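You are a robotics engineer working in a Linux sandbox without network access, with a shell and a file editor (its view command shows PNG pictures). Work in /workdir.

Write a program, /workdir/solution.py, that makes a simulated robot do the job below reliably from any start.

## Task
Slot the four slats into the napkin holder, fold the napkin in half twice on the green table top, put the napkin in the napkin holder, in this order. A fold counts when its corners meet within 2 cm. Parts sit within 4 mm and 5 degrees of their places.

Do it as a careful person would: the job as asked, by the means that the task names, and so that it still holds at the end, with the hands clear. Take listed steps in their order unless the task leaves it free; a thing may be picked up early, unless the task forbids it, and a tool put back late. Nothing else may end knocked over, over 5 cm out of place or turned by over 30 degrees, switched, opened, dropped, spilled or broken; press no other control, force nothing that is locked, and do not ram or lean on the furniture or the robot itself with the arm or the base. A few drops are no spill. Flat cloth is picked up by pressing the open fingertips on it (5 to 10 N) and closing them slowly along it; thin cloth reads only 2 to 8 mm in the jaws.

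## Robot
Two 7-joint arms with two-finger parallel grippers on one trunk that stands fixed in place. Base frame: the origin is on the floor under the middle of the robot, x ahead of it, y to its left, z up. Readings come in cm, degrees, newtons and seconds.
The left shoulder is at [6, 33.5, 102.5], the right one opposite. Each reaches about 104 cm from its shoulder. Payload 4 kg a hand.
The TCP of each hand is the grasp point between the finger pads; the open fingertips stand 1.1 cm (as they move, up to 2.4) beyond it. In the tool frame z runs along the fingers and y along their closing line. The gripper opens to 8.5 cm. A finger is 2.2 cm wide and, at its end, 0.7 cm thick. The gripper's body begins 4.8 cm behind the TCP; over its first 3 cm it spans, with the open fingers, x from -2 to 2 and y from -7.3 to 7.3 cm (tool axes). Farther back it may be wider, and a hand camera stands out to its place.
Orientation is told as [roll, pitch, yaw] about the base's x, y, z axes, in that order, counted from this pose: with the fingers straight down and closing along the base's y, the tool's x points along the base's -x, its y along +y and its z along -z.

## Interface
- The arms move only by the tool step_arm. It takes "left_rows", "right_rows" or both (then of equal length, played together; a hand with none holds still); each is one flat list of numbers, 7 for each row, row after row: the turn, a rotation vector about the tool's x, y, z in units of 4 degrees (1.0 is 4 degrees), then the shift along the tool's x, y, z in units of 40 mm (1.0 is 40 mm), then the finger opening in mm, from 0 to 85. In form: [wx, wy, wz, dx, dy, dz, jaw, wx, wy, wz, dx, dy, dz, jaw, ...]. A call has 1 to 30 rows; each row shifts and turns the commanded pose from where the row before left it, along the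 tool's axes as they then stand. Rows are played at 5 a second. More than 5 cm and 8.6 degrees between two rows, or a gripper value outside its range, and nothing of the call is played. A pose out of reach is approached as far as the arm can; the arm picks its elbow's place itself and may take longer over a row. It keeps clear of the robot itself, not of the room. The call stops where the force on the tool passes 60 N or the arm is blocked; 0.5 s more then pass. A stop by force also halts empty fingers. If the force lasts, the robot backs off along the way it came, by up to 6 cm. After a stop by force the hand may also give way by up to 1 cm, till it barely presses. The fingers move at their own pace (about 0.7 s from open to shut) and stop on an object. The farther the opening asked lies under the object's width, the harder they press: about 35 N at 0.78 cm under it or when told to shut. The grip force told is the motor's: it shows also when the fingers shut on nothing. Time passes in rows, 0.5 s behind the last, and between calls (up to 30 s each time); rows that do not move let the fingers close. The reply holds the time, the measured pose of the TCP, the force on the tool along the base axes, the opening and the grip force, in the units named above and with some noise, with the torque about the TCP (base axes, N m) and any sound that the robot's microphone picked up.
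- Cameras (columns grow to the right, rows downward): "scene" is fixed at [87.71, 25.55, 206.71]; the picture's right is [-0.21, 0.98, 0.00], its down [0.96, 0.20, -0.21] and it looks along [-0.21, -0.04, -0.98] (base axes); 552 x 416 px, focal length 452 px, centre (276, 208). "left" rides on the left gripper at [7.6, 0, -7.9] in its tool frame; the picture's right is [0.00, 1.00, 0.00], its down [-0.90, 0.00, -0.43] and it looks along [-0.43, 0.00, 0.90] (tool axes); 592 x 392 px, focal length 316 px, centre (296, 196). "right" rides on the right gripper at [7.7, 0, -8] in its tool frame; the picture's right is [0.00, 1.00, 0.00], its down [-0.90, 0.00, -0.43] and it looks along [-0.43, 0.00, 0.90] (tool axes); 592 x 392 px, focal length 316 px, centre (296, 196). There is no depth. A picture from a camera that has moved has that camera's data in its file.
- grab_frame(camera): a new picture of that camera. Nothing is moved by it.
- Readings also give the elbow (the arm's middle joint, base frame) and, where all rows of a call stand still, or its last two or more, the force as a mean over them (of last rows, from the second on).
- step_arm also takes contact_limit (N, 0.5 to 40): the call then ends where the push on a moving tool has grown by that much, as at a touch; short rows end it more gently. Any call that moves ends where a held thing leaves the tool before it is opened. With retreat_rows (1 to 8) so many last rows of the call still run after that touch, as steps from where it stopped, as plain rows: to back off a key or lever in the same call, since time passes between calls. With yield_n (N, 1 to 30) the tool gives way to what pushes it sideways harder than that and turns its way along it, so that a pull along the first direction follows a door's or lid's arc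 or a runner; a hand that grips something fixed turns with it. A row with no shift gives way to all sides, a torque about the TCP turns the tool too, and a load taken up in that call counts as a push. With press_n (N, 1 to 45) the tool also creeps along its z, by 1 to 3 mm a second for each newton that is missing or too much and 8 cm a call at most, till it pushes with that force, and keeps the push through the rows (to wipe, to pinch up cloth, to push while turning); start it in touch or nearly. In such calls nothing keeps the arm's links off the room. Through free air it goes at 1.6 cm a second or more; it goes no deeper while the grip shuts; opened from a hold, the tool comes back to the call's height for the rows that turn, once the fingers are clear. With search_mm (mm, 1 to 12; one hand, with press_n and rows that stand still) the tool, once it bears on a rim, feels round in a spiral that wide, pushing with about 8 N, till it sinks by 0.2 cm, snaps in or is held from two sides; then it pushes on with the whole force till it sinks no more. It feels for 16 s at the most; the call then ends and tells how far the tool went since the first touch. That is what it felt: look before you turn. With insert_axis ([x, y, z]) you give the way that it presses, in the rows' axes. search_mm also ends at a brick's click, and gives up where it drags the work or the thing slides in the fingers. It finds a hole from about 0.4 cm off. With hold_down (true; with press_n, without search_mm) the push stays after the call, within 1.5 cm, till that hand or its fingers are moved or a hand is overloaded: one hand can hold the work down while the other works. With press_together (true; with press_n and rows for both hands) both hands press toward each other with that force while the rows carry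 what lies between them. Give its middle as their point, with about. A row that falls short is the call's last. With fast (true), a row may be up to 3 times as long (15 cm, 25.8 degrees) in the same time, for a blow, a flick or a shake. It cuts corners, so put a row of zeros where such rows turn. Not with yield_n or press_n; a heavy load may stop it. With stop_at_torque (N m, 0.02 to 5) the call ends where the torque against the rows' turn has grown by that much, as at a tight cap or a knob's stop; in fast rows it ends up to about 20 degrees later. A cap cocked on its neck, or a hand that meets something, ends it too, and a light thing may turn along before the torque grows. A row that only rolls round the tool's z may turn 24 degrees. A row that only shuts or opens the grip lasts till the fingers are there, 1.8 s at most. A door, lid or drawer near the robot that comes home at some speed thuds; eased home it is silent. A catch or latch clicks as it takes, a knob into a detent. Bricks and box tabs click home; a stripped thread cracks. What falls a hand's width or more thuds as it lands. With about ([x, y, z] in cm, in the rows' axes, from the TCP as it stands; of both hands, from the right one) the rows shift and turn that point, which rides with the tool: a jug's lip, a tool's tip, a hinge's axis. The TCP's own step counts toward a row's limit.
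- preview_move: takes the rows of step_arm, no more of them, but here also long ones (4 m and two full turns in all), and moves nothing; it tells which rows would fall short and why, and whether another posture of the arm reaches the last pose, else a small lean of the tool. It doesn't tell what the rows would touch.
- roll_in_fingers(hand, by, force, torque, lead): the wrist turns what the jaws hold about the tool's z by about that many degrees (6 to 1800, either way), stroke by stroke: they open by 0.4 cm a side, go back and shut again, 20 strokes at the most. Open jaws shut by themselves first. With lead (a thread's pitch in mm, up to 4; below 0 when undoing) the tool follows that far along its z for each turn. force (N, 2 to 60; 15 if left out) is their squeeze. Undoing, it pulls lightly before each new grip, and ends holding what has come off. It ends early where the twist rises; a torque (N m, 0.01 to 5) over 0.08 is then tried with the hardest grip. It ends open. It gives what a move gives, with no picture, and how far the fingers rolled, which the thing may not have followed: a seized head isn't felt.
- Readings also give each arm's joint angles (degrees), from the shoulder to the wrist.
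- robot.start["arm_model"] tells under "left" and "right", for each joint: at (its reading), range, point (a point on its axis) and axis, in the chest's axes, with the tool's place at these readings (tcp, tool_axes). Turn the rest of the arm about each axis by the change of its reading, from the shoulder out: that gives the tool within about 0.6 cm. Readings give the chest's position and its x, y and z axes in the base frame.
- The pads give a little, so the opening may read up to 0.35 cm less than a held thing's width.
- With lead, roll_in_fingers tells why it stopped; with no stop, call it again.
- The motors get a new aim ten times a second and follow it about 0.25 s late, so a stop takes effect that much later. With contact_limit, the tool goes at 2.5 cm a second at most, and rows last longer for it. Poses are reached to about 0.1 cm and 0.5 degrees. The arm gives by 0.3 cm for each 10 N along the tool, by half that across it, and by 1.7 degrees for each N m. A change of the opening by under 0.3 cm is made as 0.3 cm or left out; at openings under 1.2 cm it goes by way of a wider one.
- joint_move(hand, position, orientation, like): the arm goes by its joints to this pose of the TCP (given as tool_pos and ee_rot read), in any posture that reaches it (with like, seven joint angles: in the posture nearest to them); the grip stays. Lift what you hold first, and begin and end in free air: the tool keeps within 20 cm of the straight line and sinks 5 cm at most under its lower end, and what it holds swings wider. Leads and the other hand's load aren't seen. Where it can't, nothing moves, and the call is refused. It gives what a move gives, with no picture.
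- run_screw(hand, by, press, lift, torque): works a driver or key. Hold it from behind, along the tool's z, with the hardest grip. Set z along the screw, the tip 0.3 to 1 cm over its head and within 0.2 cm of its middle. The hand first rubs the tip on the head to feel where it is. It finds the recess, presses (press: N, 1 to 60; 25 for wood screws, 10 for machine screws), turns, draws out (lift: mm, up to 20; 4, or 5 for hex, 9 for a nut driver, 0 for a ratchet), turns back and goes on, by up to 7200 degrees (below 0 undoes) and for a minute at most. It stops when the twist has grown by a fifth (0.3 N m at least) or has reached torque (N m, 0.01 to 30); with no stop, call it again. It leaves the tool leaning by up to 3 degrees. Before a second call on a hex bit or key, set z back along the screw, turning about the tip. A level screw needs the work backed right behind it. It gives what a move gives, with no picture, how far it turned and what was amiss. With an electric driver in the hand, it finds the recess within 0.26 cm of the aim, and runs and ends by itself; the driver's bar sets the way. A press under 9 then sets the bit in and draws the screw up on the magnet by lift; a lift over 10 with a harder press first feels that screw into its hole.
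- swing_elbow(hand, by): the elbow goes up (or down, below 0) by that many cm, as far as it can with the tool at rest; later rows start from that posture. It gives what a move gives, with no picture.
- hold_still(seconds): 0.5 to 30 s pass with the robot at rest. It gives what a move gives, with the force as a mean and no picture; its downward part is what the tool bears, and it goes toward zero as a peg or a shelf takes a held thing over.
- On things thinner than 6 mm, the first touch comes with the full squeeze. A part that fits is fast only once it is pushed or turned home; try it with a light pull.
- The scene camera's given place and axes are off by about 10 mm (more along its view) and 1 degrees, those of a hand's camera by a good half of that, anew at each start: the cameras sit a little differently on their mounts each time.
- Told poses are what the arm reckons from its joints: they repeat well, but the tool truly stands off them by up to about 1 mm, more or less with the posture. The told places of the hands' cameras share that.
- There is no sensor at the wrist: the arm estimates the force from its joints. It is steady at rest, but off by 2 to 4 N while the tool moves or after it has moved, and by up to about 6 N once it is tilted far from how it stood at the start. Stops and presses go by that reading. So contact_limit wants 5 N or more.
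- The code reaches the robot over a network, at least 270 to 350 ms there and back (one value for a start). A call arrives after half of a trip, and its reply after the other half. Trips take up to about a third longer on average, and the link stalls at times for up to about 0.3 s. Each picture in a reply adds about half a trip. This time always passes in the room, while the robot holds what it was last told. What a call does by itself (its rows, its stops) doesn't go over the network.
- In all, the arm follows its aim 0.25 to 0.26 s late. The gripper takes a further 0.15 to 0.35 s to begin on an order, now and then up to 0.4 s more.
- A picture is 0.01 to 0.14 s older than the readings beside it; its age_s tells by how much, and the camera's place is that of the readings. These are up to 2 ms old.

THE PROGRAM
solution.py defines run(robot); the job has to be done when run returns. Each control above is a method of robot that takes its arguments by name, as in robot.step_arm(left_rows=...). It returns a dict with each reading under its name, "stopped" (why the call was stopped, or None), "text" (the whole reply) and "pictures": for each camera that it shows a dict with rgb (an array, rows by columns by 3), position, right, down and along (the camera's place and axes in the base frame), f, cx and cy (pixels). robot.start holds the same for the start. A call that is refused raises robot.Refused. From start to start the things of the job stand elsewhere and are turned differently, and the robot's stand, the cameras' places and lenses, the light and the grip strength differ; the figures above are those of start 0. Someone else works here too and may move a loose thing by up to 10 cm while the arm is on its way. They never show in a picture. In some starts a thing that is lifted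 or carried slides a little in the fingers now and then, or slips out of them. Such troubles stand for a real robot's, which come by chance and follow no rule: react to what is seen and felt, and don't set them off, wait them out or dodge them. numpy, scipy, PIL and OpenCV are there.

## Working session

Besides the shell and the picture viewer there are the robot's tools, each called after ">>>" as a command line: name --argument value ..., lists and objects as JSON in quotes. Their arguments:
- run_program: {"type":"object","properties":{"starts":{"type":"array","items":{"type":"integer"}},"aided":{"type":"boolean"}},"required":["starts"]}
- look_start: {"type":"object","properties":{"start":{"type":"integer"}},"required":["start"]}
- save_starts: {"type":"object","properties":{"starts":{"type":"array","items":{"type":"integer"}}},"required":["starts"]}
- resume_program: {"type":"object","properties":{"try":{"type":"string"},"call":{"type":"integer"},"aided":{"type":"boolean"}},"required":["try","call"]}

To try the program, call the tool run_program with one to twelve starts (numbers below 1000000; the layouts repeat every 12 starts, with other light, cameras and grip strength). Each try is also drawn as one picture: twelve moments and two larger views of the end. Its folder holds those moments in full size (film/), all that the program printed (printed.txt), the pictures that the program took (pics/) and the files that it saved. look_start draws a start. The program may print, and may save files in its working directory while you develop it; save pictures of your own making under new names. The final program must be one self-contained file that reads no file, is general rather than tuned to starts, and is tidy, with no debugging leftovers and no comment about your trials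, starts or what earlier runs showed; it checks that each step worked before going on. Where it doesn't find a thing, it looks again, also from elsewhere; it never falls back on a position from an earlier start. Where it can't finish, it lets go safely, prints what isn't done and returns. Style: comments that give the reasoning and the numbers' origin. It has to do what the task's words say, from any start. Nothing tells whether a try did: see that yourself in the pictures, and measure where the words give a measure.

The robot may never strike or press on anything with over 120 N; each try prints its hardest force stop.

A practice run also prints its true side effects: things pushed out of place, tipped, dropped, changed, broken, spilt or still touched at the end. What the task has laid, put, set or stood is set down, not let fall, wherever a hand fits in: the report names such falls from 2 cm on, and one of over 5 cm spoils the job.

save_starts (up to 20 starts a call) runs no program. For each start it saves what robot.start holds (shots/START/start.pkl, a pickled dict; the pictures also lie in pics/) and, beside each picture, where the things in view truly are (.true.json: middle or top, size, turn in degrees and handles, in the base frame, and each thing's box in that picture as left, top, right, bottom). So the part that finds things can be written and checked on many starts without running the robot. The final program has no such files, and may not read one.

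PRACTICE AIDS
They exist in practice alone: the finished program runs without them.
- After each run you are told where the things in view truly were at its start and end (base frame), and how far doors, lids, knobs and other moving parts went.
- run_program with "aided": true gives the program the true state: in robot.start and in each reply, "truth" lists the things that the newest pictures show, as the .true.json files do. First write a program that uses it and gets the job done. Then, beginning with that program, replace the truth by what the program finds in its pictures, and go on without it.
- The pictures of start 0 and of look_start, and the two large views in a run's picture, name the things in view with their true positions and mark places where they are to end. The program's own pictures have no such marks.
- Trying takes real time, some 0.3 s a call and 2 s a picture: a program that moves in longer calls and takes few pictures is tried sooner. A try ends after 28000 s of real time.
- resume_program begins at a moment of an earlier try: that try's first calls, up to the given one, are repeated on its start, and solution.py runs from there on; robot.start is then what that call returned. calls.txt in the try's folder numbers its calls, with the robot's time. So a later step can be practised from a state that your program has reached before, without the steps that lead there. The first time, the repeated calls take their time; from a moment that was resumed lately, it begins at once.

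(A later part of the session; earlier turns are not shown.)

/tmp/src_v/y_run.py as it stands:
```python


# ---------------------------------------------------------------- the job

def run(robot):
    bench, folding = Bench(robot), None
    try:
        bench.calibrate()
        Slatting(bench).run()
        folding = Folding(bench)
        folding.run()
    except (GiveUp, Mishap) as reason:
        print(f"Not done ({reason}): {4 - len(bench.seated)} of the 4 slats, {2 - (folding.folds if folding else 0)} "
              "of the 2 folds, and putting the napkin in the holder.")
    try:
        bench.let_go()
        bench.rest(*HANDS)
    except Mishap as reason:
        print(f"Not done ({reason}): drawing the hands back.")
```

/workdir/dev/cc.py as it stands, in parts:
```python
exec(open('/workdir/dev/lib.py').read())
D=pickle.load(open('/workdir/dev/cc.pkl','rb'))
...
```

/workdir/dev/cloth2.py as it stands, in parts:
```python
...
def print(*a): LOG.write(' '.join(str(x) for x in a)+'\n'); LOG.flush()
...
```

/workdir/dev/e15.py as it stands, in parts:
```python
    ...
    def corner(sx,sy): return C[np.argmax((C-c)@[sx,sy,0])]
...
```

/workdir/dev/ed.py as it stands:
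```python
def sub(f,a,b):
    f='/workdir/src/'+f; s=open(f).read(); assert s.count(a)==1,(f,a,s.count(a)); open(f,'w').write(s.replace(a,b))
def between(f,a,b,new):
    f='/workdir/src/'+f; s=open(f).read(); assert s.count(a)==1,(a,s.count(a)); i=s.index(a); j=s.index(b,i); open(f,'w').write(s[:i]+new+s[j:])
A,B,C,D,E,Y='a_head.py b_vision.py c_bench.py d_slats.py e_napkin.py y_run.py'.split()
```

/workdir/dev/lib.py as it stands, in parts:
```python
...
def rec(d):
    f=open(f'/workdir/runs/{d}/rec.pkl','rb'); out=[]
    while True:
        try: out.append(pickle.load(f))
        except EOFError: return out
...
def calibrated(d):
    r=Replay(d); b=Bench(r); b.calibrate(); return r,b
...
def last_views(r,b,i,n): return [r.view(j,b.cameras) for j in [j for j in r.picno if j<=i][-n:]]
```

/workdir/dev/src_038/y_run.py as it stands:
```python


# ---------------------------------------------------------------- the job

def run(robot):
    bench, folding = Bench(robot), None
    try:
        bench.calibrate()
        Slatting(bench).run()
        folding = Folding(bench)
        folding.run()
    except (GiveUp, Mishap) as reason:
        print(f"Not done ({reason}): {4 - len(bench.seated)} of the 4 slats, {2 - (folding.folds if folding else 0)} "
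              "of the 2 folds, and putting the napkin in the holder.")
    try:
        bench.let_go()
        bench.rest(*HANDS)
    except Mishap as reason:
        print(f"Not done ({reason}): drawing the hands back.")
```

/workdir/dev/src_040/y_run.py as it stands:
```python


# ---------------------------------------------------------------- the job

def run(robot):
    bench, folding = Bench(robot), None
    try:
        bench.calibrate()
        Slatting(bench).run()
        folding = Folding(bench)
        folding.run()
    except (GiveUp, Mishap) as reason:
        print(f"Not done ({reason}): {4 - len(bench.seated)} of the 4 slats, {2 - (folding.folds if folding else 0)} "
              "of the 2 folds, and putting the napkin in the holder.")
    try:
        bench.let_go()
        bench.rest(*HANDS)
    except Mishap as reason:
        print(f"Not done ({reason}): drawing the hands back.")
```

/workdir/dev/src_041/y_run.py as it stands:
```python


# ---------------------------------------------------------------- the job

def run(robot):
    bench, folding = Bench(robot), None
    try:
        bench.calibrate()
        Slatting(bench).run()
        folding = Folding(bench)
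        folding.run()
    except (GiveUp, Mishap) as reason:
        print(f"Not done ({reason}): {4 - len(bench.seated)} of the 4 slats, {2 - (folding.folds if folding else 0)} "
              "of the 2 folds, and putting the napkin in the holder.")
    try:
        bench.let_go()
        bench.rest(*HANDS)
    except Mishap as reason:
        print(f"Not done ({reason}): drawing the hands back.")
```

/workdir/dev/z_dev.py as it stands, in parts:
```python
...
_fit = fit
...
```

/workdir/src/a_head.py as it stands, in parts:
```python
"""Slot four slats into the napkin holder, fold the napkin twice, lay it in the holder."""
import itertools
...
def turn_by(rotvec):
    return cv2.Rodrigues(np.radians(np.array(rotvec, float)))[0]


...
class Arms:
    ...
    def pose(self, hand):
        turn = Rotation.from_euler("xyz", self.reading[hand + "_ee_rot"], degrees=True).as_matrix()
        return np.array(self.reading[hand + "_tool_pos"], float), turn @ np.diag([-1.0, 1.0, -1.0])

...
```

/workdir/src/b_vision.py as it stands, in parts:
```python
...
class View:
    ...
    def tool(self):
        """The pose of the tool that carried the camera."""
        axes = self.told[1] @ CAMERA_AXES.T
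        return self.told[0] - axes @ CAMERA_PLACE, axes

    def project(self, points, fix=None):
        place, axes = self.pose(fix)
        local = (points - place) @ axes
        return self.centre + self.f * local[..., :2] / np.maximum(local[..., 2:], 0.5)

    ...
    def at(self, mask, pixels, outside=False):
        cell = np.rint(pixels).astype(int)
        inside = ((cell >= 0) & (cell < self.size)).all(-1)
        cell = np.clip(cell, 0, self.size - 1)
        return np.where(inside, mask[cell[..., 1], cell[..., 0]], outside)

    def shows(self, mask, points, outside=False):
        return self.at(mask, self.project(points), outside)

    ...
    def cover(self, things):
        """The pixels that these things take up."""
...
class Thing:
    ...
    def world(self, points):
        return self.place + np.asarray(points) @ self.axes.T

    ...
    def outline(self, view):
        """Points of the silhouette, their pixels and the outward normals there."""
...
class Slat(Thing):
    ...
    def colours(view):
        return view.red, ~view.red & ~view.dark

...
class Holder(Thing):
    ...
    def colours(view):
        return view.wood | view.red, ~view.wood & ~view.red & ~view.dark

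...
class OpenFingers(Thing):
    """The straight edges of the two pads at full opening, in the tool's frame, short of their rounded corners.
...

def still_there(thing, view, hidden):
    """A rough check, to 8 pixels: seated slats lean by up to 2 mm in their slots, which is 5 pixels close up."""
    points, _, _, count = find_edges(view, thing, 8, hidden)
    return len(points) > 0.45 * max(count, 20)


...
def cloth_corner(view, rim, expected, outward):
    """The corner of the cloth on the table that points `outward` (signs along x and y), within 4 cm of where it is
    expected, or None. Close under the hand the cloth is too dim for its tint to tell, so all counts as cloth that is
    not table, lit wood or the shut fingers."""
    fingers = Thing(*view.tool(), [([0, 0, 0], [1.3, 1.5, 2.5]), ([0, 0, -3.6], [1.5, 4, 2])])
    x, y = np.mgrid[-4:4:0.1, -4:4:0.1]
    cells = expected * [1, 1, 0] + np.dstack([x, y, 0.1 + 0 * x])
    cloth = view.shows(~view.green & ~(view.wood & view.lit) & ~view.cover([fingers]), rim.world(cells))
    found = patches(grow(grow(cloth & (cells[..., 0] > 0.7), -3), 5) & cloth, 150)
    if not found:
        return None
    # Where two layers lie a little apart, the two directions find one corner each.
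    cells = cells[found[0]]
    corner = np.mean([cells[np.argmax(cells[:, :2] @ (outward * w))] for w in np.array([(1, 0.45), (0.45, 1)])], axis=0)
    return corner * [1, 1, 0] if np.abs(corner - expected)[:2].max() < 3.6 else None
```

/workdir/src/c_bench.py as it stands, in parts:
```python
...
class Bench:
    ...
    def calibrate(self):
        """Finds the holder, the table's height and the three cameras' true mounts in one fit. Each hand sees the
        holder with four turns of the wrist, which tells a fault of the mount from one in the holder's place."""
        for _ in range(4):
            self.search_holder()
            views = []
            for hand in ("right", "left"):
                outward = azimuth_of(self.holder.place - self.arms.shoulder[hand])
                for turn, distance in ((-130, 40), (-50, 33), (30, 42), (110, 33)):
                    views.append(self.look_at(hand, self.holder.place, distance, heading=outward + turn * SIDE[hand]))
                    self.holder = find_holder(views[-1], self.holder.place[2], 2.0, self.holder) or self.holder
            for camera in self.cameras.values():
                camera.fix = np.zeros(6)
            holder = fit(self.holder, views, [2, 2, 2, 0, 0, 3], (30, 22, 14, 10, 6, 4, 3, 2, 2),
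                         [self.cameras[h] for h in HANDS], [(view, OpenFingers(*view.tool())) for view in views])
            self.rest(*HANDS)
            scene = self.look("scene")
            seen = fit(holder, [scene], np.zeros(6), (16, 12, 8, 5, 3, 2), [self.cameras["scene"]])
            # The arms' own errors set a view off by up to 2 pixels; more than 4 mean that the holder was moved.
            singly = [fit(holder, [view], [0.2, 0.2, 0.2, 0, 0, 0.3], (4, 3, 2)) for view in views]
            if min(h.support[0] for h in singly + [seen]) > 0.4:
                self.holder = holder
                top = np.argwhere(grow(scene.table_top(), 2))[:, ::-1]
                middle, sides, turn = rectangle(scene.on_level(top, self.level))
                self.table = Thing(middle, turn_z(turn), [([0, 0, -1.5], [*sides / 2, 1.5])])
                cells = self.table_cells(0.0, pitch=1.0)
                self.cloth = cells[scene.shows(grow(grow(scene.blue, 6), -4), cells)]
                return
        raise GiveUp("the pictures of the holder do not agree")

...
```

View /workdir/z.png

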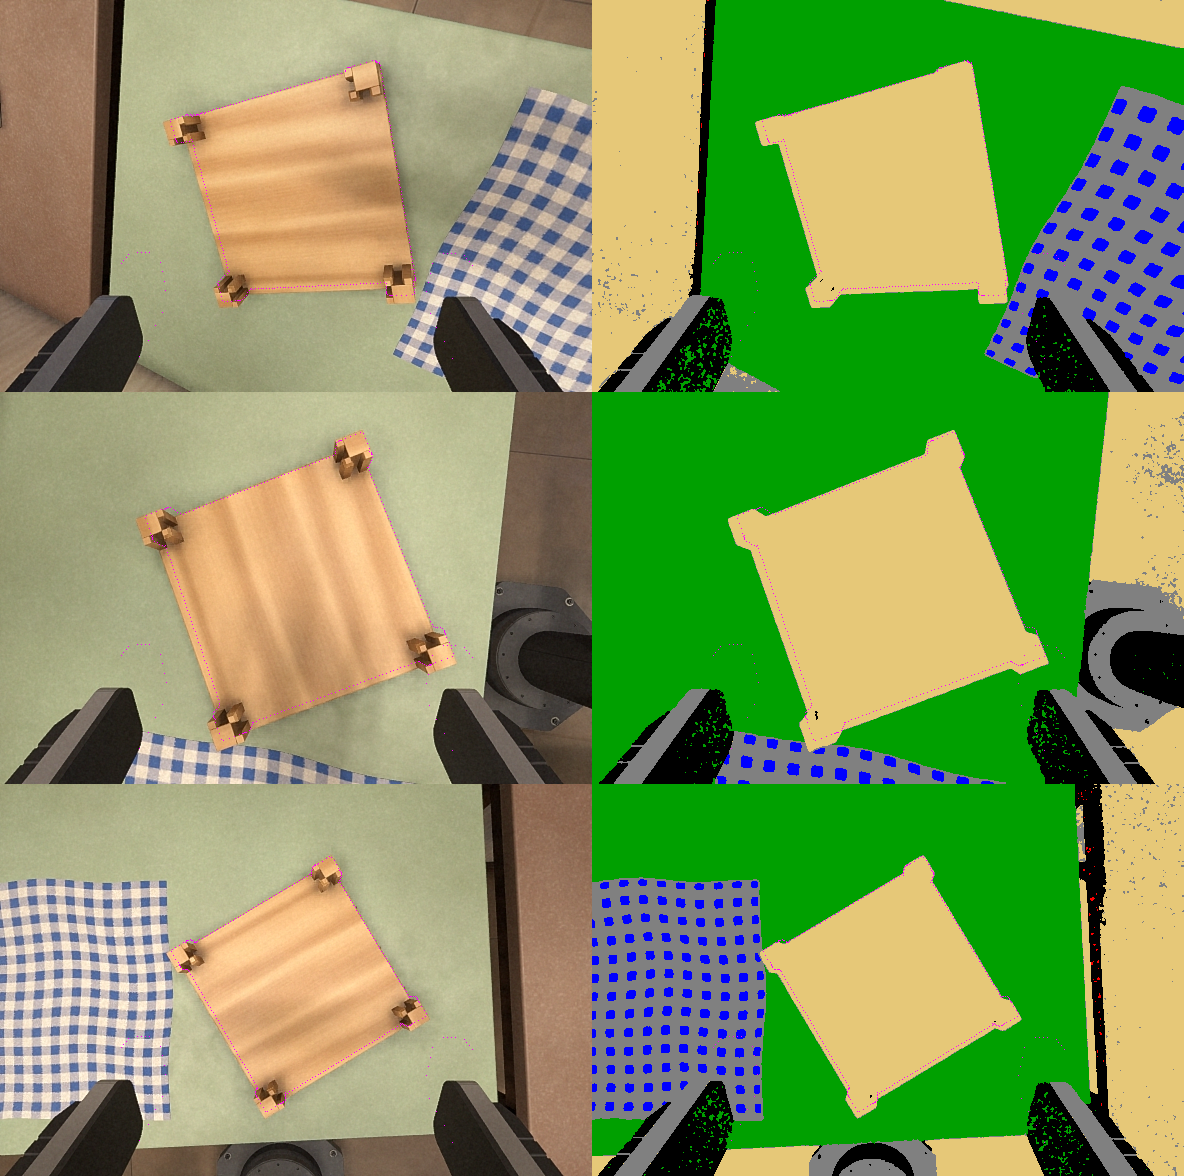

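```bash
cd /workdir; export OMP_NUM_THREADS=1 OPENBLAS_NUM_THREADS=1; cat > /tmp/t2.py <<'EOF'
exec(open('/workdir/dev/ed.py').read())
sub(B,'''def still_there(thing, view, hidden):''','''def rough_mount(views):
    """A first guess at a hand camera's mount. An error of 1 cm in it sets the fingers off by 30 pixels, which is more
    than a fit can catch, so all shifts on a grid are tried for how much of the fingers' outline falls on an edge."""
    shifts, score = np.mgrid[-2.4:2.5:0.2, -2.4:2.5:0.2, -2.4:2.5:0.4].reshape(3, -1).T, 0
    for view in views:
        fingers = OpenFingers(*view.tool())
        (points, _, normals), (inside, outside) = fingers.outline(view), fingers.colours(view)
        pixels = view.project(fingers.world(points) - shifts[:, None] @ view.told[1].T, np.zeros(6))
        score += (view.at(inside, pixels - 5 * normals) & view.at(outside, pixels + 5 * normals)).sum(1)
    return np.r_[shifts[np.argmax(score)], 0, 0, 0]


def still_there(thing, view, hidden):''')
sub(C,'''            for camera in self.cameras.values():
                camera.fix = np.zeros(6)
''','''            for hand, own in (("right", views[:4]), ("left", views[4:])):
                self.cameras[hand].fix = rough_mount(own)
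            self.cameras["scene"].fix = np.zeros(6)
''')
EOF
python /tmp/t2.py; cat > dev/cal_make.py <<'EOF'
"""calibration test on recorded runs (one per start number)"""
exec(open('/workdir/dev/lib.py').read())
seen=set(); _fit=fit; rec_={}
def fit(*a,**k):
    r=_fit(*a,**k)
    if len(a)>5: rec_['joint']=r
    if len(a)==4 and a[3]==(4,3,2): rec_.setdefault('s',[]).append(r.support[0])
    if len(a)==5: rec_['scene']=r.support[0]
    return r
_rm=rough_mount
def rough_mount(v):
    r=_rm(v); rec_.setdefault('r',[]).append(r[:3]); return r
for g in sys.argv[1:]:
  for path in sorted(glob.glob('/workdir/runs/'+g),reverse=True):
    d=path.split('/')[-1]; s=d.split('start')[1]
    if s in seen: continue
    rec_.clear()
    try: r,b=calibrated(d)
    except BaseException as e: print(d,'X',repr(e)[:60],np.round(rec_.get('s',0),2)); continue
    seen.add(s); T=[t for t in r.start.get('truth',[]) if t['name']=='napkin holder' and 'centre' in t]
    print(d,'min %.2f sc %.2f fing %.2f %.2f'%(min(rec_['s']),rec_['scene'],rec_['joint'].support[8:12].mean(),rec_['joint'].support[12:].mean()),
      'R',b.cameras['right'].fix,np.abs(rec_['r'][0]-b.cameras['right'].fix[:3]).max().round(1),'L',b.cameras['left'].fix,np.abs(rec_['r'][1]-b.cameras['left'].fix[:3]).max().round(1),'S',b.cameras['scene'].fix,'z %.2f'%b.holder.place[2],flush=True)
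EOF
(python dev/cal_make.py '042_*' '038_*' > /tmp/a.txt &  python dev/cal_make.py '041_*' '040_*' '039_*' > /tmp/b.txt; wait); cat /tmp/a.txt /tmp/b.txt | sed 's/  */ /g; s/_start/:/'
```

```text
042:23 min 0.91 sc 0.95 fing 0.63 0.53 R [-0.07 -0.47 0.23 -0.2 -0.74 -0.28] 0.2 L [-0.2 0.32 0.69 0.05 0.39 0.83] 0.1 S [ 0.06 0.22 0.03 -0.42 0.09 -0.1 ] z 75.06
042:22 min 0.89 sc 0.95 fing 0.55 0.55 R [-0.18 -0.08 -0.29 -0.44 -0.37 0.25] 0.1 L [ 0.04 -0.56 0.51 -0.04 0.01 -0.05] 0.3 S [ 0.26 0.12 -0.75 0.2 0.28 -0.35] z 75.04
042:21 min 0.88 sc 0.95 fing 0.77 0.61 R [ 0.33 0.52 -0.08 -0.38 0.38 -0.61] 0.1 L [ 0.69 -0.02 -0.64 -0.45 0.37 0.05] 0.2 S [-0.11 0.45 0.44 -0.94 -0.27 0.04] z 75.06
042:20 min 0.84 sc 0.96 fing 0.45 0.52 R [ 0.26 -0.29 -0.52 -0.62 0.26 -0.67] 0.1 L [ 0.11 0.09 -0.89 0.06 -0.12 0.45] 0.5 S [ 0.16 -0.5 -0.04 0.85 0.22 -0.08] z 75.06
042:19 min 0.92 sc 0.96 fing 0.75 0.72 R [-0.04 0.01 0.42 0.08 -0.4 0.14] 0.2 L [-0.44 -0.38 0.3 -0.45 0.04 -0.98] 0.2 S [-0.39 0.14 -0.18 -0.02 -0.7 -0.31] z 75.09
042:18 min 0.96 sc 0.96 fing 0.60 0.56 R [ 0.37 0.3 -0.84 0.28 0.06 0.29] 0.4 L [ 0.18 -0.38 2.3 0.27 0.19 -0.2 ] 0.1 S [-0.18 -0.1 0.28 0.21 -0.06 0.8 ] z 75.11
042:17 min 0.90 sc 0.97 fing 0.45 0.52 R [ 0.13 0.19 0.05 0.12 -0.28 -0.02] 0.1 L [-0.48 0.4 0.01 -0.32 -0.17 -0.4 ] 0.1 S [-0.26 0.23 -0.35 -0.4 -0.57 -0.11] z 75.04
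042:16 min 0.96 sc 0.97 fing 0.77 0.60 R [ 0.21 0.29 0.19 0.71 -0.38 0.4 ] 0.2 L [ 0.4 -0.11 -0.37 -0.39 0.78 -0.24] 0.4 S [ 0.58 0.17 -0.74 -0.2 0.69 0.13] z 75.07
042:15 min 0.90 sc 0.98 fing 0.74 0.62 R [ 0.35 -0.19 -0.08 -0.39 -0.13 -0.01] 0.1 L [-0.2 -0.75 0.71 0.1 0.39 -0.16] 0.2 S [-0.1 0.2 0.66 -0.52 0.15 0.7 ] z 75.05
042:14 min 0.94 sc 0.98 fing 0.64 0.70 R [ 0.2 -0.4 0.85 0.36 -0.14 -0.11] 0.0 L [ 0.35 -0.08 0.38 -0.24 -0.09 0.21] 0.2 S [-0.09 -1.37 -0.35 2.42 -0.17 0.1 ] z 75.04
042:13 min 0.94 sc 0.92 fing 0.62 0.55 R [ 0.25 -0.03 -0.18 -0.07 0.47 -0.06] 0.2 L [ 0.01 -0.34 -0.07 -0.07 0.17 -0.04] 0.5 S [ 0.5 -0.18 1.05 0.15 1.44 0.03] z 75.05
042:12 min 0.89 sc 0.98 fing 0.64 0.74 R [0.23 0.2 0.85 0.2 0.48 0.46] 0.1 L [ 0.24 0.15 -0.27 0.04 -0.2 0.44] 0.1 S [-0.68 0.1 -0.22 -0.03 -1.35 -0.08] z 75.17
038:35 min 0.92 sc 0.98 fing 0.70 0.65 R [-0.25 -0.35 -0.33 -0.02 -0.13 -0.23] 0.3 L [-0.13 0.01 0.08 0.63 0.02 -0.34] 0.1 S [-0.1 0.14 -0.26 -0.21 -0.06 0.66] z 75.05
038:34 min 0.88 sc 0.94 fing 0.68 0.48 R [-0.16 -0.08 0.04 -0.24 0.34 -0.03] 0.1 L [-0.3 0.58 -0.83 -0.12 0.24 -0.64] 0.1 S [ 0.58 0.11 0.98 -0.09 0.92 0.03] z 75.06
038:33 min 0.94 sc 0.95 fing 0.72 0.74 R [-0.09 0.44 0.32 0.03 -0.32 -0.32] 0.1 L [-0.5 0.17 0.54 0.04 -0.06 -0.15] 0.1 S [-0.12 -0.22 0.66 0.25 0.26 0.43] z 75.02
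038:32 min 0.91 sc 0.96 fing 0.61 0.53 R [ 0.07 -0.38 -0.12 -0.41 0.04 -0.25] 0.1 L [ 1.08 -0.31 -0.22 0.14 0.19 0.37] 0.2 S [ 0.21 -0.23 -0.41 0.63 0.2 -0.42] z 75.00
038:31 min 0.88 sc 0.96 fing 0.77 0.70 R [ 0.46 0.25 0.12 -0.36 -0.88 0.3 ] 0.3 L [ 0.27 -0.07 0.29 0.09 0.23 -0.42] 0.1 S [-0.07 0.04 -0.27 0.14 -0.18 -0.18] z 74.97
038:30 min 0.91 sc 0.97 fing 0.71 0.62 R [-0.25 0.18 -0.18 0.24 0.04 0.13] 0.2 L [ 0.41 0.55 -0.22 0.16 0.03 0.29] 0.2 S [ 0.44 0.07 -0.01 -0.12 0.8 0.13] z 75.02
038:29 min 0.87 sc 0.95 fing 0.52 0.52 R [ 0.13 -0.11 0.18 0.26 -0.23 -0.19] 0.2 L [ 0.19 -0.54 -0.41 -0.2 0.17 -0.18] 0.1 S [-0.21 0.4 -0.44 -0.48 -0.63 -0.39] z 75.06
038:28 min 0.96 sc 0.99 fing 0.78 0.70 R [ 0.32 -0.68 0.23 0.13 -0.34 0.29] 0.2 L [ 0.1 -0.18 0.58 0.11 0.08 -0.14] 0.2 S [ 0.18 0.36 -0.75 -0.51 0.08 0.24] z 75.06
038:27 min 0.90 sc 0.99 fing 0.80 0.73 R [-0.02 -0.48 0.01 -0.41 0.47 -0.32] 0.1 L [ 0.17 -0.52 -0.37 -0.12 0.5 -0.35] 0.1 S [ 0.53 -0.01 -0.24 0.09 0.63 -0.21] z 75.09
038:26 min 0.91 sc 0.98 fing 0.62 0.62 R [-0.51 0.38 0.22 -0.38 -0.54 0.48] 0.2 L [-0.24 -0.07 1.07 0.53 -0.67 -0.21] 0.2 S [-0.26 0.05 0.74 -0.43 -0.4 -0.45] z 75.03
038:25 min 0.89 sc 0.98 fing 0.62 0.81 R [-0.02 0.24 0.68 0.24 0.27 -0.32] 0.1 L [-0.39 0.14 -0.54 0.17 0.53 -0.17] 0.2 S [ 0.22 -0.08 -0.04 0.02 0.36 0.38] z 75.07
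038:24 min 0.90 sc 0.97 fing 0.65 0.63 R [-0.09 0.25 0.05 -0.01 0.09 0.13] 0.1 L [ 0.39 0.01 -0.3 -0.09 -0.02 0.13] 0.3 S [-0.51 0.46 -0.83 -1.02 -0.66 0.49] z 74.98
041:64 min 0.94 sc 0.96 fing 0.77 0.60 R [-0.22 -0.19 -0.79 0.05 -0.37 0.02] 0.0 L [-0.33 -0.39 1.36 -0.08 0.09 -0.73] 0.2 S [-0.01 -0.02 -1.01 0.18 -0.5 0.2 ] z 75.07
041:63 min 0.92 sc 0.94 fing 0.64 0.62 R [ 0.24 0.72 -0.17 0.4 0.4 -0.08] 0.2 L [ 0.28 -0.24 0.03 0.05 0.08 -0.36] 0.1 S [ 0.09 -0.09 0.07 0.18 0.26 0.2 ] z 75.06
041:62 min 0.85 sc 0.96 fing 0.66 0.62 R [-0.02 -0.02 0.35 0.23 -0.36 0.13] 0.2 L [ 0.64 -0.52 -0.69 -0.22 0.07 0.06] 0.1 S [-0.3 -0.4 -0.36 0.96 -0.55 -0.36] z 75.01
041:61 min 0.89 sc 0.95 fing 0.62 0.80 R [ 0.38 0.04 -1.01 0.27 0.05 -0.07] 0.2 L [ 0.47 0.17 0.14 -0.21 0.54 -0.2 ] 0.3 S [-0.41 -0.01 0.09 0.02 -0.6 -0.47] z 75.04
041:60 min 0.92 sc 0.98 fing 0.70 0.54 R [-0.6 0.09 -0.55 -0.05 -0.02 0. ] 0.1 L [-0.18 0.51 0.78 0.48 0. -0.44] 0.1 S [ 0.33 -0.01 0.03 0.03 0.53 -0.02] z 75.07
041:59 min 0.87 sc 0.95 fing 0.60 0.43 R [-0.09 0.22 -0.73 0.39 0.17 0.12] 0.1 L [-0.49 0.61 -1.29 0.15 0.35 -0.03] 0.5 S [-0.36 -0.2 0.42 0.54 -0.56 0.21] z 75.03
041:57 min 0.90 sc 0.92 fing 0.73 0.73 R [-0.02 -0.33 0.18 0.45 0.02 -0.27] 0.2 L [ 0.53 0.2 -1.58 0.32 -0.51 0.04] 0.4 S [-0.18 -0.2 0.81 0.54 0.08 -0.19] z 74.96
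041:56 min 0.88 sc 0.94 fing 0.55 0.59 R [-0.14 0.14 -0.01 -0.52 -0.3 0.46] 0.1 L [-0.31 -0.05 -0.1 0.27 -0.62 0.39] 0.1 S [-0.26 0.36 -0.12 -0.58 -0.44 -0.25] z 74.99
041:55 min 0.93 sc 0.97 fing 0.76 0.73 R [-0.13 0.24 0.63 -0.53 -0.02 -0.28] 0.2 L [ 0.53 -0.27 -0.03 0.24 0.01 0.4 ] 0.1 S [ 0.09 0. -0.51 -0.1 0.01 -0.18] z 75.05
041:54 min 0.91 sc 0.98 fing 0.69 0.73 R [ 0.26 -0.11 -0.2 -0.21 -0.2 0.06] 0.2 L [ 0.01 -0.28 -0.62 -0.12 -0.11 0.01] 0.2 S [ 0.19 0.73 -0.84 -1.35 0.04 0.01] z 75.01
041:51 min 0.91 sc 0.96 fing 0.63 0.60 R [ 0.53 0.09 0.18 0.13 -0.3 -0.38] 0.2 L [-0.08 0.37 0.78 0.29 -0.21 -0.04] 0.1 S [-0.25 -0.39 0.14 0.69 -0.37 0.02] z 75.05
041:48 min 0.93 sc 0.96 fing 0.77 0.62 R [-0.13 -0.21 -0.39 0.53 -0.4 0.1 ] 0.2 L [-0.86 -0.34 0.18 0.28 -0.34 0.08] 0.2 S [ 0.03 -0.23 0.17 0.26 0.07 0.43] z 74.97
040:58 min 0.88 sc 0.94 fing 0.58 0.50 R [-0.63 -0.21 -0.89 0.18 0.36 0.66] 0.1 L [ 0.06 -0. -0.21 -0.23 -0.03 -0.4 ] 0.2 S [ 0.26 0.06 -0.27 0. 0.4 0.48] z 75.06
040:53 min 0.85 sc 0.93 fing 0.33 0.45 R [ 0.39 0.18 -1.12 -0.06 -0.1 -0.26] 0.3 L [-0.57 -0.72 -0.56 0.3 -0.68 0.27] 0.2 S [-0.11 0.39 -0.7 -0.38 -0.47 -0.15] z 75.06
040:52 min 0.94 sc 0.95 fing 0.88 0.78 R [-0.12 -0.45 -0.55 0.18 0.13 0.31] 0.2 L [ 0.39 0.17 -0.57 -0.11 -0.13 0.14] 0.2 S [-0.11 -0.01 0.65 0.09 -0.23 0.08] z 74.95
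040:50 min 0.83 sc 0.96 fing 0.61 0.55 R [-0.34 0.59 -1.14 -0.48 0.41 0.3 ] 0.3 L [-0.46 -0.23 0.84 0.12 -0.57 -0.15] 0.1 S [-0.11 0.06 -0.66 -0. -0.48 0.02] z 75.02
040:37 min 0.93 sc 0.97 fing 0.75 0.65 R [-0.42 -0.15 -0.55 0.56 0.09 -0.43] 0.2 L [-0.17 -0.46 0.45 0.09 -0.27 -0.16] 0.1 S [ 0.24 0.46 0.3 -0.86 0.31 -0.32] z 75.01
039:47 min 0.89 sc 0.97 fing 0.58 0.62 R [ 0.18 -0.08 -0.87 -0.42 -0.4 0.41] 0.2 L [ 0.21 0.6 0.28 -0.07 -0. -0.01] 0.1 S [-0.06 0.11 -0.59 -0.13 -0.19 -0.18] z 75.01
039:46 min 0.83 sc 0.95 fing 0.49 0.56 R [ 0.13 0.52 -0.88 -0.23 -0.07 -0.1 ] 0.1 L [ 0.17 -0.05 -0.04 0.22 -0.36 0.05] 0.2 S [-0. -0.11 -0.52 0.56 -0.04 -0.27] z 75.04
039:45 min 0.89 sc 0.98 fing 0.64 0.81 R [-0.33 0.72 0.57 -0.02 0.42 -0.02] 0.2 L [ 0.37 0.1 0.1 -0.01 0.45 -0.06] 0.3 S [ 0.55 0.35 -0.61 -0.22 0.72 -0.32] z 75.07
039:44 min 0.82 sc 0.97 fing 0.56 0.43 R [-0.1 -0.51 0.45 0.02 0.21 0.3 ] 0.4 L [ 0.42 -0.03 -1.39 -0.59 -0.12 -0.32] 0.2 S [-0.11 0.06 0.21 -0.12 -0.32 -0.54] z 75.04
039:43 min 0.90 sc 0.96 fing 0.62 0.64 R [ 0.16 0.24 0.55 -0.09 -0.17 -0.5 ] 0.3 L [ 0.11 -0.62 -1.22 0.71 0.08 -0.42] 0.4 S [ 0.3 0.73 0.42 -1.25 0.67 0.26] z 75.03
039:42 min 0.92 sc 0.96 fing 0.66 0.62 R [ 0.08 0.28 -1.14 -0.22 -0.05 -0.52] 0.1 L [-0.51 0.37 -1.12 -0.11 0.36 0.22] 0.3 S [-0.16 -0.55 -0.27 0.96 -0.34 0.47] z 75.01
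039:41 min 0.87 sc 0.94 fing 0.45 0.49 R [-0.58 0.51 -0.04 -0.05 -0.09 -0.06] 0.1 L [ 0.15 -0.65 -0.44 -0.63 -0.04 0.47] 0.2 S [ 0.21 0.06 -0.57 0.04 0.51 0.03] z 75.07
039:40 min 0.94 sc 0.95 fing 0.81 0.64 R [-0.28 -0.55 -0.42 0.08 0.3 0.02] 0.4 L [ 0.46 -0.35 1.57 0.02 0.11 0.12] 0.1 S [ 0.55 0.13 0.02 -0.16 0.88 -0.05] z 75.04
039:39 min 0.88 sc 0.97 fing 0.82 0.54 R [-0.08 0.22 0.17 -0.18 0.41 0.6 ] 0.2 L [-0.07 0.67 -0.19 -0.32 0.39 0.65] 0.2 S [ 0.13 0.23 0.24 -0.46 0.29 0.13] z 75.05
039:38 min 0.82 sc 0.98 fing 0.56 0.59 R [ 0.12 -0.1 -0.67 -0.34 0.47 0.99] 0.1 L [ 0.46 -0.24 -0.95 -0.12 0.41 -0.14] 0.2 S [-0.29 -0.09 0.02 0.24 -0.48 0.31] z 74.99
039:36 min 0.89 sc 0.96 fing 0.67 0.78 R [0.12 0.55 0.6 0.64 0.17 0.28] 0.2 L [-0.03 0.5 -0.32 -0.02 0.18 0.44] 0.1 S [-0.25 -0.25 0.04 0.37 -0.4 -0.01] z 75.04
```

```bash
cd /workdir; export OMP_NUM_THREADS=1 OPENBLAS_NUM_THREADS=1; ls shots | wc -l; ls shots | tr '\n' ' '; cat dev/sh.py; cat > /tmp/t3.py <<'EOF'
exec(open('/workdir/dev/ed.py').read())
sub(B,'np.mgrid[-2.4:2.5:0.2, -2.4:2.5:0.2, -2.4:2.5:0.4]','np.mgrid[-2:2.1:0.2, -2:2.1:0.2, -3.6:3.7:0.4]')
sub(C,'''            seen = fit(holder, [scene], np.zeros(6), (16, 12, 8, 5, 3, 2), [self.cameras["scene"]])''',
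'''            seen = fit(holder, [scene], np.zeros(6), (40, 30, 20, 12, 8, 5, 3, 2), [self.cameras["scene"]])''')
sub(C,"for h in singly + [seen]) > 0.4:","for h in singly + [seen]) > 0.6:")
sub(B,'''    return corner * [1, 1, 0] if np.abs(corner - expected)[:2].max() < 3.6 else None''',
'''    # Where the picture's border or a finger cuts the cloth off, there is no true corner.
    clear = view.shows(~view.cover([fingers]), rim.world(corner + np.r_[outward * 0.3, 0]))
    return corner * [1, 1, 0] if clear and np.abs(corner - expected)[:2].max() < 3.6 else None''')
EOF
python /tmp/t3.py; python dev/cc.py | paste - - ; cat > /tmp/sc.py <<'EOF'
exec(open('/workdir/dev/lib.py').read())
rng=np.random.default_rng(0)
for path in sorted(glob.glob('/workdir/runs/042_*'))+sorted(glob.glob('/workdir/runs/041_*')):
    d=path.split('/')[-1]; r,b=calibrated(d); v=last_views(r,b,r.i,1)[0]; cam=b.cameras['scene']; good=cam.fix.copy(); told=v.told
    ref=v.project(b.holder.place); out=[]
    for k in range(12):
        a=rng.uniform(0,6.28); m=(2.5,3.5,4.5)[k%3]
        p,ax=v.pose(good) if k==0 else base; base=(p,ax)
        v.told=(p,ax@turn_by([m*np.cos(a),m*np.sin(a),rng.normal()])); cam.fix=np.zeros(6)
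        s=fit(b.holder,[v],np.zeros(6),(40,30,20,12,8,5,3,2),[cam]); out.append(round(float(s.support[0]),1))
    print(d,out[0::3],out[1::3],out[2::3])
EOF
python /tmp/sc.py
```

```text
12
0 1 10 11 2 3 4 5 6 7 8 9 import sys,glob,pickle,re,cv2,numpy as np
def load(d):
    S=pickle.load(open(d+'/shots.pkl','rb'))
    for s in S: s['pic']['rgb']=cv2.imdecode(s['pic']['rgb'],1)
    return S
def montage(ims,cols,sc=1,out='/workdir/z.png'):
    ims=[cv2.resize(i,None,fx=sc,fy=sc,interpolation=cv2.INTER_AREA if sc<1 else cv2.INTER_CUBIC) for i in ims]
    h=max(i.shape[0] for i in ims); w=max(i.shape[1] for i in ims); W=np.zeros((h*-(-len(ims)//cols),w*cols,3),np.uint8)
    for k,i in enumerate(ims): W[k//cols*h:k//cols*h+i.shape[0],k%cols*w:k%cols*w+i.shape[1]]=i
    cv2.imwrite(out,W[...,::-1]); print(len(ims),W.shape)
def label(im,t):
    im=im.copy(); cv2.putText(im,t,(3,16),0,.55,(0,0,0),3); cv2.putText(im,t,(3,16),0,.55,(255,255,0),1); return im
if __name__=='__main__':
    # sh.py runglob tagregex camletters cols scale [first:last] [crop]
    ims=[]
    for d in sorted(glob.glob('/workdir/runs/'+sys.argv[1])):
        L=[(i,s) for i,s in enumerate(load(d)) if re.fullmatch(sys.argv[2],s['tag']) and s['cam'][0] in sys.argv[3]]
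        if len(sys.argv)>6: L=L[slice(*[int(x) if x else None for x in sys.argv[6].split(':')])]
        for i,s in L:
            im=s['pic']['rgb']
            if len(sys.argv)>7: l,t,r,b=map(int,sys.argv[7:11]); im=im[t:b,l:r]
            ims.append(label(im,f"{d.split('start')[-1]} {i} {s['tag']}"))
    montage(ims,int(sys.argv[4]),float(sys.argv[5]))
('030', 'fold', 'left')	    n 11 none 0 err mean [0.18 0.03] max [2.99 0.32] px [-31. 187.] [115. 262.]
('030', 'fold', 'right')	    n 11 none 0 err mean [0.24 0.02] max [3.82 0.2 ] px [ -4. 275.] [136. 358.]
('030', 'fold_over', 'left')	    n 20 none 0 err mean [-0.05  0.12] max [0.16 0.41] px [334.  69.] [457. 196.]
('034', 'fold', 'left')	    n 12 none 1 err mean [-0.08  0.06] max [0.14 0.18] px [ 13. 191.] [106. 237.]
('034', 'fold', 'right')	    n 12 none 0 err mean [-0.11 -0.01] max [0.23 0.23] px [ 73. 277.] [127. 321.]
('034', 'fold_over', 'left')	    n 24 none 0 err mean [0.03 0.16] max [0.2  0.57] px [336.  64.] [454. 199.]
('038', 'fold', 'left')	    n 12 none 0 err mean [0.14 0.11] max [2.69 1.36] px [-19. 181.] [132. 261.]
('038', 'fold', 'right')	    n 12 none 0 err mean [0.14 0.12] max [3.   1.33] px [ 20. 274.] [138. 365.]
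('038', 'fold_over', 'left')	    n 11 none 0 err mean [-0.02  0.14] max [0.22 0.39] px [420.  67.] [459. 105.]
('042', 'fold', 'left')	    n 11 none 1 err mean [0.07 0.04] max [0.98 0.19] px [ 22. 182.] [106. 232.]
('042', 'fold', 'right')	    n 11 none 0 err mean [-0.2   0.05] max [1.42 0.21] px [ 82. 269.] [137. 316.]
('042', 'fold_over', 'left')	    n 11 none 0 err mean [0.12 0.16] max [1.52 1.48] px [399.  43.] [468. 106.]
042_start12 [1.0, 1.0, 1.0, 1.0] [1.0, 0.9, 1.0, 1.0] [1.0, 1.0, 1.0, 1.0]
042_start13 [0.9, 0.9, 0.9, 0.9] [0.9, 0.9, 0.9, 0.9] [0.9, 0.9, 0.9, 0.9]
042_start14 [1.0, 1.0, 1.0, 1.0] [1.0, 1.0, 1.0, 1.0] [1.0, 1.0, 1.0, 1.0]
042_start15 [1.0, 1.0, 1.0, 1.0] [1.0, 0.9, 1.0, 1.0] [1.0, 1.0, 1.0, 1.0]
042_start16 [1.0, 1.0, 1.0, 1.0] [1.0, 1.0, 1.0, 1.0] [1.0, 1.0, 1.0, 1.0]
042_start17 [0.9, 1.0, 1.0, 1.0] [1.0, 1.0, 1.0, 0.9] [0.2, 1.0, 1.0, 1.0]
042_start18 [1.0, 1.0, 1.0, 1.0] [1.0, 1.0, 1.0, 0.9] [1.0, 1.0, 1.0, 0.9]
042_start19 [1.0, 1.0, 1.0, 1.0] [1.0, 1.0, 1.0, 0.4] [1.0, 1.0, 1.0, 1.0]
042_start20 [0.9, 0.9, 0.9, 0.9] [1.0, 0.9, 1.0, 0.9] [0.9, 1.0, 0.8, 1.0]
042_start21 [1.0, 0.9, 1.0, 0.9] [1.0, 1.0, 1.0, 1.0] [1.0, 0.9, 1.0, 1.0]
042_start22 [0.9, 0.9, 1.0, 0.9] [0.9, 0.9, 1.0, 1.0] [0.9, 1.0, 0.9, 1.0]
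042_start23 [1.0, 0.9, 1.0, 0.9] [1.0, 0.9, 0.9, 0.9] [0.9, 0.9, 0.9, 0.9]
041_start48 [0.9, 1.0, 1.0, 1.0] [1.0, 1.0, 1.0, 0.9] [1.0, 1.0, 1.0, 1.0]
041_start51 [1.0, 0.9, 1.0, 1.0] [1.0, 0.9, 0.9, 1.0] [1.0, 1.0, 1.0, 0.9]
041_start54 [1.0, 1.0, 0.9, 1.0] [1.0, 1.0, 1.0, 1.0] [1.0, 1.0, 1.0, 0.9]
041_start55 [0.9, 1.0, 1.0, 1.0] [1.0, 1.0, 1.0, 1.0] [1.0, 1.0, 1.0, 1.0]
041_start56 [0.9, 1.0, 0.9, 0.9] [0.9, 1.0, 1.0, 0.9] [0.9, 1.0, 0.9, 0.9]
041_start57 [0.9, 1.0, 0.9, 0.9] [0.9, 0.9, 0.9, 0.9] [0.9, 0.9, 0.9, 0.9]
041_start59 [1.0, 1.0, 1.0, 1.0] [1.0, 1.0, 1.0, 1.0] [1.0, 1.0, 1.0, 1.0]
041_start60 [1.0, 1.0, 1.0, 1.0] [1.0, 1.0, 1.0, 1.0] [1.0, 1.0, 1.0, 1.0]
041_start61 [0.9, 1.0, 0.9, 1.0] [0.9, 0.9, 1.0, 1.0] [0.9, 0.9, 0.9, 0.9]
041_start62 [1.0, 0.9, 0.9, 1.0] [0.9, 1.0, 1.0, 1.0] [0.2, 0.2, 1.0, 0.9]
041_start63 [0.9, 0.9, 0.9, 0.9] [1.0, 0.9, 0.9, 0.9] [0.9, 0.9, 1.0, 0.9]
041_start64 [0.9, 0.9, 0.9, 0.9] [1.0, 1.0, 1.0, 1.0] [1.0, 1.0, 1.0, 1.0]
```

>>> save_starts --starts '[100,101,102,103,104,105,106,107,108,109,110,111,112,113,114,115,116,117,118,119]'

```text
shots/100: start.pkl, pics/000_scene.true.json, pics/000_right.true.json, pics/000_left.true.json
shots/101: start.pkl, pics/000_scene.true.json, pics/000_right.true.json, pics/000_left.true.json
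shots/102: start.pkl, pics/000_scene.true.json, pics/000_right.true.json, pics/000_left.true.json
shots/103: start.pkl, pics/000_scene.true.json, pics/000_right.true.json, pics/000_left.true.json
shots/104: start.pkl, pics/000_scene.true.json, pics/000_right.true.json, pics/000_left.true.json
shots/105: start.pkl, pics/000_scene.true.json, pics/000_right.true.json, pics/000_left.true.json
shots/106: start.pkl, pics/000_scene.true.json, pics/000_right.true.json, pics/000_left.true.json
shots/107: start.pkl, pics/000_scene.true.json, pics/000_right.true.json, pics/000_left.true.json
shots/108: start.pkl, pics/000_scene.true.json, pics/000_right.true.json, pics/000_left.true.json
shots/109: start.pkl, pics/000_scene.true.json, pics/000_right.true.json, pics/000_left.true.json
shots/110: start.pkl, pics/000_scene.true.json, pics/000_right.true.json, pics/000_left.true.json
shots/111: start.pkl, pics/000_scene.true.json, pics/000_right.true.json, pics/000_left.true.json
shots/112: start.pkl, pics/000_scene.true.json, pics/000_right.true.json, pics/000_left.true.json
shots/113: start.pkl, pics/000_scene.true.json, pics/000_right.true.json, pics/000_left.true.json
shots/114: start.pkl, pics/000_scene.true.json, pics/000_right.true.json, pics/000_left.true.json
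shots/115: start.pkl, pics/000_scene.true.json, pics/000_right.true.json, pics/000_left.true.json
shots/116: start.pkl, pics/000_scene.true.json, pics/000_right.true.json, pics/000_left.true.json
shots/117: start.pkl, pics/000_scene.true.json, pics/000_right.true.json, pics/000_left.true.json
shots/118: start.pkl, pics/000_scene.true.json, pics/000_right.true.json, pics/000_left.true.json
shots/119: start.pkl, pics/000_scene.true.json, pics/000_right.true.json, pics/000_left.true.json
```

```bash
cd /workdir; ls shots/100 shots/100/pics
```

```text
shots/100:
pics
start.pkl

shots/100/pics:
000_left.json
000_left.png
000_left.true.json
000_right.json
000_right.png
000_right.true.json
000_scene.json
000_scene.png
000_scene.true.json
```

>>> save_starts --starts '[120,121,122,123,124,125,126,127,128,129,130,131,132,133,134,135,136,137,138,139]'

```text
shots/120: start.pkl, pics/000_scene.true.json, pics/000_right.true.json, pics/000_left.true.json
shots/121: start.pkl, pics/000_scene.true.json, pics/000_right.true.json, pics/000_left.true.json
shots/122: start.pkl, pics/000_scene.true.json, pics/000_right.true.json, pics/000_left.true.json
shots/123: start.pkl, pics/000_scene.true.json, pics/000_right.true.json, pics/000_left.true.json
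shots/124: start.pkl, pics/000_scene.true.json, pics/000_right.true.json, pics/000_left.true.json
shots/125: start.pkl, pics/000_scene.true.json, pics/000_right.true.json, pics/000_left.true.json
shots/126: start.pkl, pics/000_scene.true.json, pics/000_right.true.json, pics/000_left.true.json
shots/127: start.pkl, pics/000_scene.true.json, pics/000_right.true.json, pics/000_left.true.json
shots/128: start.pkl, pics/000_scene.true.json, pics/000_right.true.json, pics/000_left.true.json
shots/129: start.pkl, pics/000_scene.true.json, pics/000_right.true.json, pics/000_left.true.json
shots/130: start.pkl, pics/000_scene.true.json, pics/000_right.true.json, pics/000_left.true.json
shots/131: start.pkl, pics/000_scene.true.json, pics/000_right.true.json, pics/000_left.true.json
shots/132: start.pkl, pics/000_scene.true.json, pics/000_right.true.json, pics/000_left.true.json
shots/133: start.pkl, pics/000_scene.true.json, pics/000_right.true.json, pics/000_left.true.json
shots/134: start.pkl, pics/000_scene.true.json, pics/000_right.true.json, pics/000_left.true.json
shots/135: start.pkl, pics/000_scene.true.json, pics/000_right.true.json, pics/000_left.true.json
shots/136: start.pkl, pics/000_scene.true.json, pics/000_right.true.json, pics/000_left.true.json
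shots/137: start.pkl, pics/000_scene.true.json, pics/000_right.true.json, pics/000_left.true.json
shots/138: start.pkl, pics/000_scene.true.json, pics/000_right.true.json, pics/000_left.true.json
shots/139: start.pkl, pics/000_scene.true.json, pics/000_right.true.json, pics/000_left.true.json
```

>>> save_starts --starts '[140,141,142,143,144,145,146,147,148,149,150,151,152,153,154,155,156,157,158,159]'

```text
shots/140: start.pkl, pics/000_scene.true.json, pics/000_right.true.json, pics/000_left.true.json
shots/141: start.pkl, pics/000_scene.true.json, pics/000_right.true.json, pics/000_left.true.json
shots/142: start.pkl, pics/000_scene.true.json, pics/000_right.true.json, pics/000_left.true.json
shots/143: start.pkl, pics/000_scene.true.json, pics/000_right.true.json, pics/000_left.true.json
shots/144: start.pkl, pics/000_scene.true.json, pics/000_right.true.json, pics/000_left.true.json
shots/145: start.pkl, pics/000_scene.true.json, pics/000_right.true.json, pics/000_left.true.json
shots/146: start.pkl, pics/000_scene.true.json, pics/000_right.true.json, pics/000_left.true.json
shots/147: start.pkl, pics/000_scene.true.json, pics/000_right.true.json, pics/000_left.true.json
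shots/148: start.pkl, pics/000_scene.true.json, pics/000_right.true.json, pics/000_left.true.json
shots/149: start.pkl, pics/000_scene.true.json, pics/000_right.true.json, pics/000_left.true.json
shots/150: start.pkl, pics/000_scene.true.json, pics/000_right.true.json, pics/000_left.true.json
shots/151: start.pkl, pics/000_scene.true.json, pics/000_right.true.json, pics/000_left.true.json
shots/152: start.pkl, pics/000_scene.true.json, pics/000_right.true.json, pics/000_left.true.json
shots/153: start.pkl, pics/000_scene.true.json, pics/000_right.true.json, pics/000_left.true.json
shots/154: start.pkl, pics/000_scene.true.json, pics/000_right.true.json, pics/000_left.true.json
shots/155: start.pkl, pics/000_scene.true.json, pics/000_right.true.json, pics/000_left.true.json
shots/156: start.pkl, pics/000_scene.true.json, pics/000_right.true.json, pics/000_left.true.json
shots/157: start.pkl, pics/000_scene.true.json, pics/000_right.true.json, pics/000_left.true.json
shots/158: start.pkl, pics/000_scene.true.json, pics/000_right.true.json, pics/000_left.true.json
shots/159: start.pkl, pics/000_scene.true.json, pics/000_right.true.json, pics/000_left.true.json
```

>>> save_starts --starts '[160,161,162,163,164,165,166,167,168,169,170,171,172,173,174,175,176,177,178,179]'

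```text
shots/160: start.pkl, pics/000_scene.true.json, pics/000_right.true.json, pics/000_left.true.json
shots/161: start.pkl, pics/000_scene.true.json, pics/000_right.true.json, pics/000_left.true.json
shots/162: start.pkl, pics/000_scene.true.json, pics/000_right.true.json, pics/000_left.true.json
shots/163: start.pkl, pics/000_scene.true.json, pics/000_right.true.json, pics/000_left.true.json
shots/164: start.pkl, pics/000_scene.true.json, pics/000_right.true.json, pics/000_left.true.json
shots/165: start.pkl, pics/000_scene.true.json, pics/000_right.true.json, pics/000_left.true.json
shots/166: start.pkl, pics/000_scene.true.json, pics/000_right.true.json, pics/000_left.true.json
shots/167: start.pkl, pics/000_scene.true.json, pics/000_right.true.json, pics/000_left.true.json
shots/168: start.pkl, pics/000_scene.true.json, pics/000_right.true.json, pics/000_left.true.json
shots/169: start.pkl, pics/000_scene.true.json, pics/000_right.true.json, pics/000_left.true.json
shots/170: start.pkl, pics/000_scene.true.json, pics/000_right.true.json, pics/000_left.true.json
shots/171: start.pkl, pics/000_scene.true.json, pics/000_right.true.json, pics/000_left.true.json
shots/172: start.pkl, pics/000_scene.true.json, pics/000_right.true.json, pics/000_left.true.json
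shots/173: start.pkl, pics/000_scene.true.json, pics/000_right.true.json, pics/000_left.true.json
shots/174: start.pkl, pics/000_scene.true.json, pics/000_right.true.json, pics/000_left.true.json
shots/175: start.pkl, pics/000_scene.true.json, pics/000_right.true.json, pics/000_left.true.json
shots/176: start.pkl, pics/000_scene.true.json, pics/000_right.true.json, pics/000_left.true.json
shots/177: start.pkl, pics/000_scene.true.json, pics/000_right.true.json, pics/000_left.true.json
shots/178: start.pkl, pics/000_scene.true.json, pics/000_right.true.json, pics/000_left.true.json
shots/179: start.pkl, pics/000_scene.true.json, pics/000_right.true.json, pics/000_left.true.json
```

>>> save_starts --starts '[180,181,182,183,184,185,186,187,188,189,190,191,192,193,194,195,196,197,198,199]'

```text
shots/180: start.pkl, pics/000_scene.true.json, pics/000_right.true.json, pics/000_left.true.json
shots/181: start.pkl, pics/000_scene.true.json, pics/000_right.true.json, pics/000_left.true.json
shots/182: start.pkl, pics/000_scene.true.json, pics/000_right.true.json, pics/000_left.true.json
shots/183: start.pkl, pics/000_scene.true.json, pics/000_right.true.json, pics/000_left.true.json
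shots/184: start.pkl, pics/000_scene.true.json, pics/000_right.true.json, pics/000_left.true.json
shots/185: start.pkl, pics/000_scene.true.json, pics/000_right.true.json, pics/000_left.true.json
shots/186: start.pkl, pics/000_scene.true.json, pics/000_right.true.json, pics/000_left.true.json
shots/187: start.pkl, pics/000_scene.true.json, pics/000_right.true.json, pics/000_left.true.json
shots/188: start.pkl, pics/000_scene.true.json, pics/000_right.true.json, pics/000_left.true.json
shots/189: start.pkl, pics/000_scene.true.json, pics/000_right.true.json, pics/000_left.true.json
shots/190: start.pkl, pics/000_scene.true.json, pics/000_right.true.json, pics/000_left.true.json
shots/191: start.pkl, pics/000_scene.true.json, pics/000_right.true.json, pics/000_left.true.json
shots/192: start.pkl, pics/000_scene.true.json, pics/000_right.true.json, pics/000_left.true.json
shots/193: start.pkl, pics/000_scene.true.json, pics/000_right.true.json, pics/000_left.true.json
shots/194: start.pkl, pics/000_scene.true.json, pics/000_right.true.json, pics/000_left.true.json
shots/195: start.pkl, pics/000_scene.true.json, pics/000_right.true.json, pics/000_left.true.json
shots/196: start.pkl, pics/000_scene.true.json, pics/000_right.true.json, pics/000_left.true.json
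shots/197: start.pkl, pics/000_scene.true.json, pics/000_right.true.json, pics/000_left.true.json
shots/198: start.pkl, pics/000_scene.true.json, pics/000_right.true.json, pics/000_left.true.json
shots/199: start.pkl, pics/000_scene.true.json, pics/000_right.true.json, pics/000_left.true.json
```

>>> save_starts --starts '[200,201,202,203,204,205,206,207,208,209,210,211,212,213,214,215,216,217,218,219]'

```text
shots/200: start.pkl, pics/000_scene.true.json, pics/000_right.true.json, pics/000_left.true.json
shots/201: start.pkl, pics/000_scene.true.json, pics/000_right.true.json, pics/000_left.true.json
shots/202: start.pkl, pics/000_scene.true.json, pics/000_right.true.json, pics/000_left.true.json
shots/203: start.pkl, pics/000_scene.true.json, pics/000_right.true.json, pics/000_left.true.json
shots/204: start.pkl, pics/000_scene.true.json, pics/000_right.true.json, pics/000_left.true.json
shots/205: start.pkl, pics/000_scene.true.json, pics/000_right.true.json, pics/000_left.true.json
shots/206: start.pkl, pics/000_scene.true.json, pics/000_right.true.json, pics/000_left.true.json
shots/207: start.pkl, pics/000_scene.true.json, pics/000_right.true.json, pics/000_left.true.json
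shots/208: start.pkl, pics/000_scene.true.json, pics/000_right.true.json, pics/000_left.true.json
shots/209: start.pkl, pics/000_scene.true.json, pics/000_right.true.json, pics/000_left.true.json
shots/210: start.pkl, pics/000_scene.true.json, pics/000_right.true.json, pics/000_left.true.json
shots/211: start.pkl, pics/000_scene.true.json, pics/000_right.true.json, pics/000_left.true.json
shots/212: start.pkl, pics/000_scene.true.json, pics/000_right.true.json, pics/000_left.true.json
shots/213: start.pkl, pics/000_scene.true.json, pics/000_right.true.json, pics/000_left.true.json
shots/214: start.pkl, pics/000_scene.true.json, pics/000_right.true.json, pics/000_left.true.json
shots/215: start.pkl, pics/000_scene.true.json, pics/000_right.true.json, pics/000_left.true.json
shots/216: start.pkl, pics/000_scene.true.json, pics/000_right.true.json, pics/000_left.true.json
shots/217: start.pkl, pics/000_scene.true.json, pics/000_right.true.json, pics/000_left.true.json
shots/218: start.pkl, pics/000_scene.true.json, pics/000_right.true.json, pics/000_left.true.json
shots/219: start.pkl, pics/000_scene.true.json, pics/000_right.true.json, pics/000_left.true.json
```

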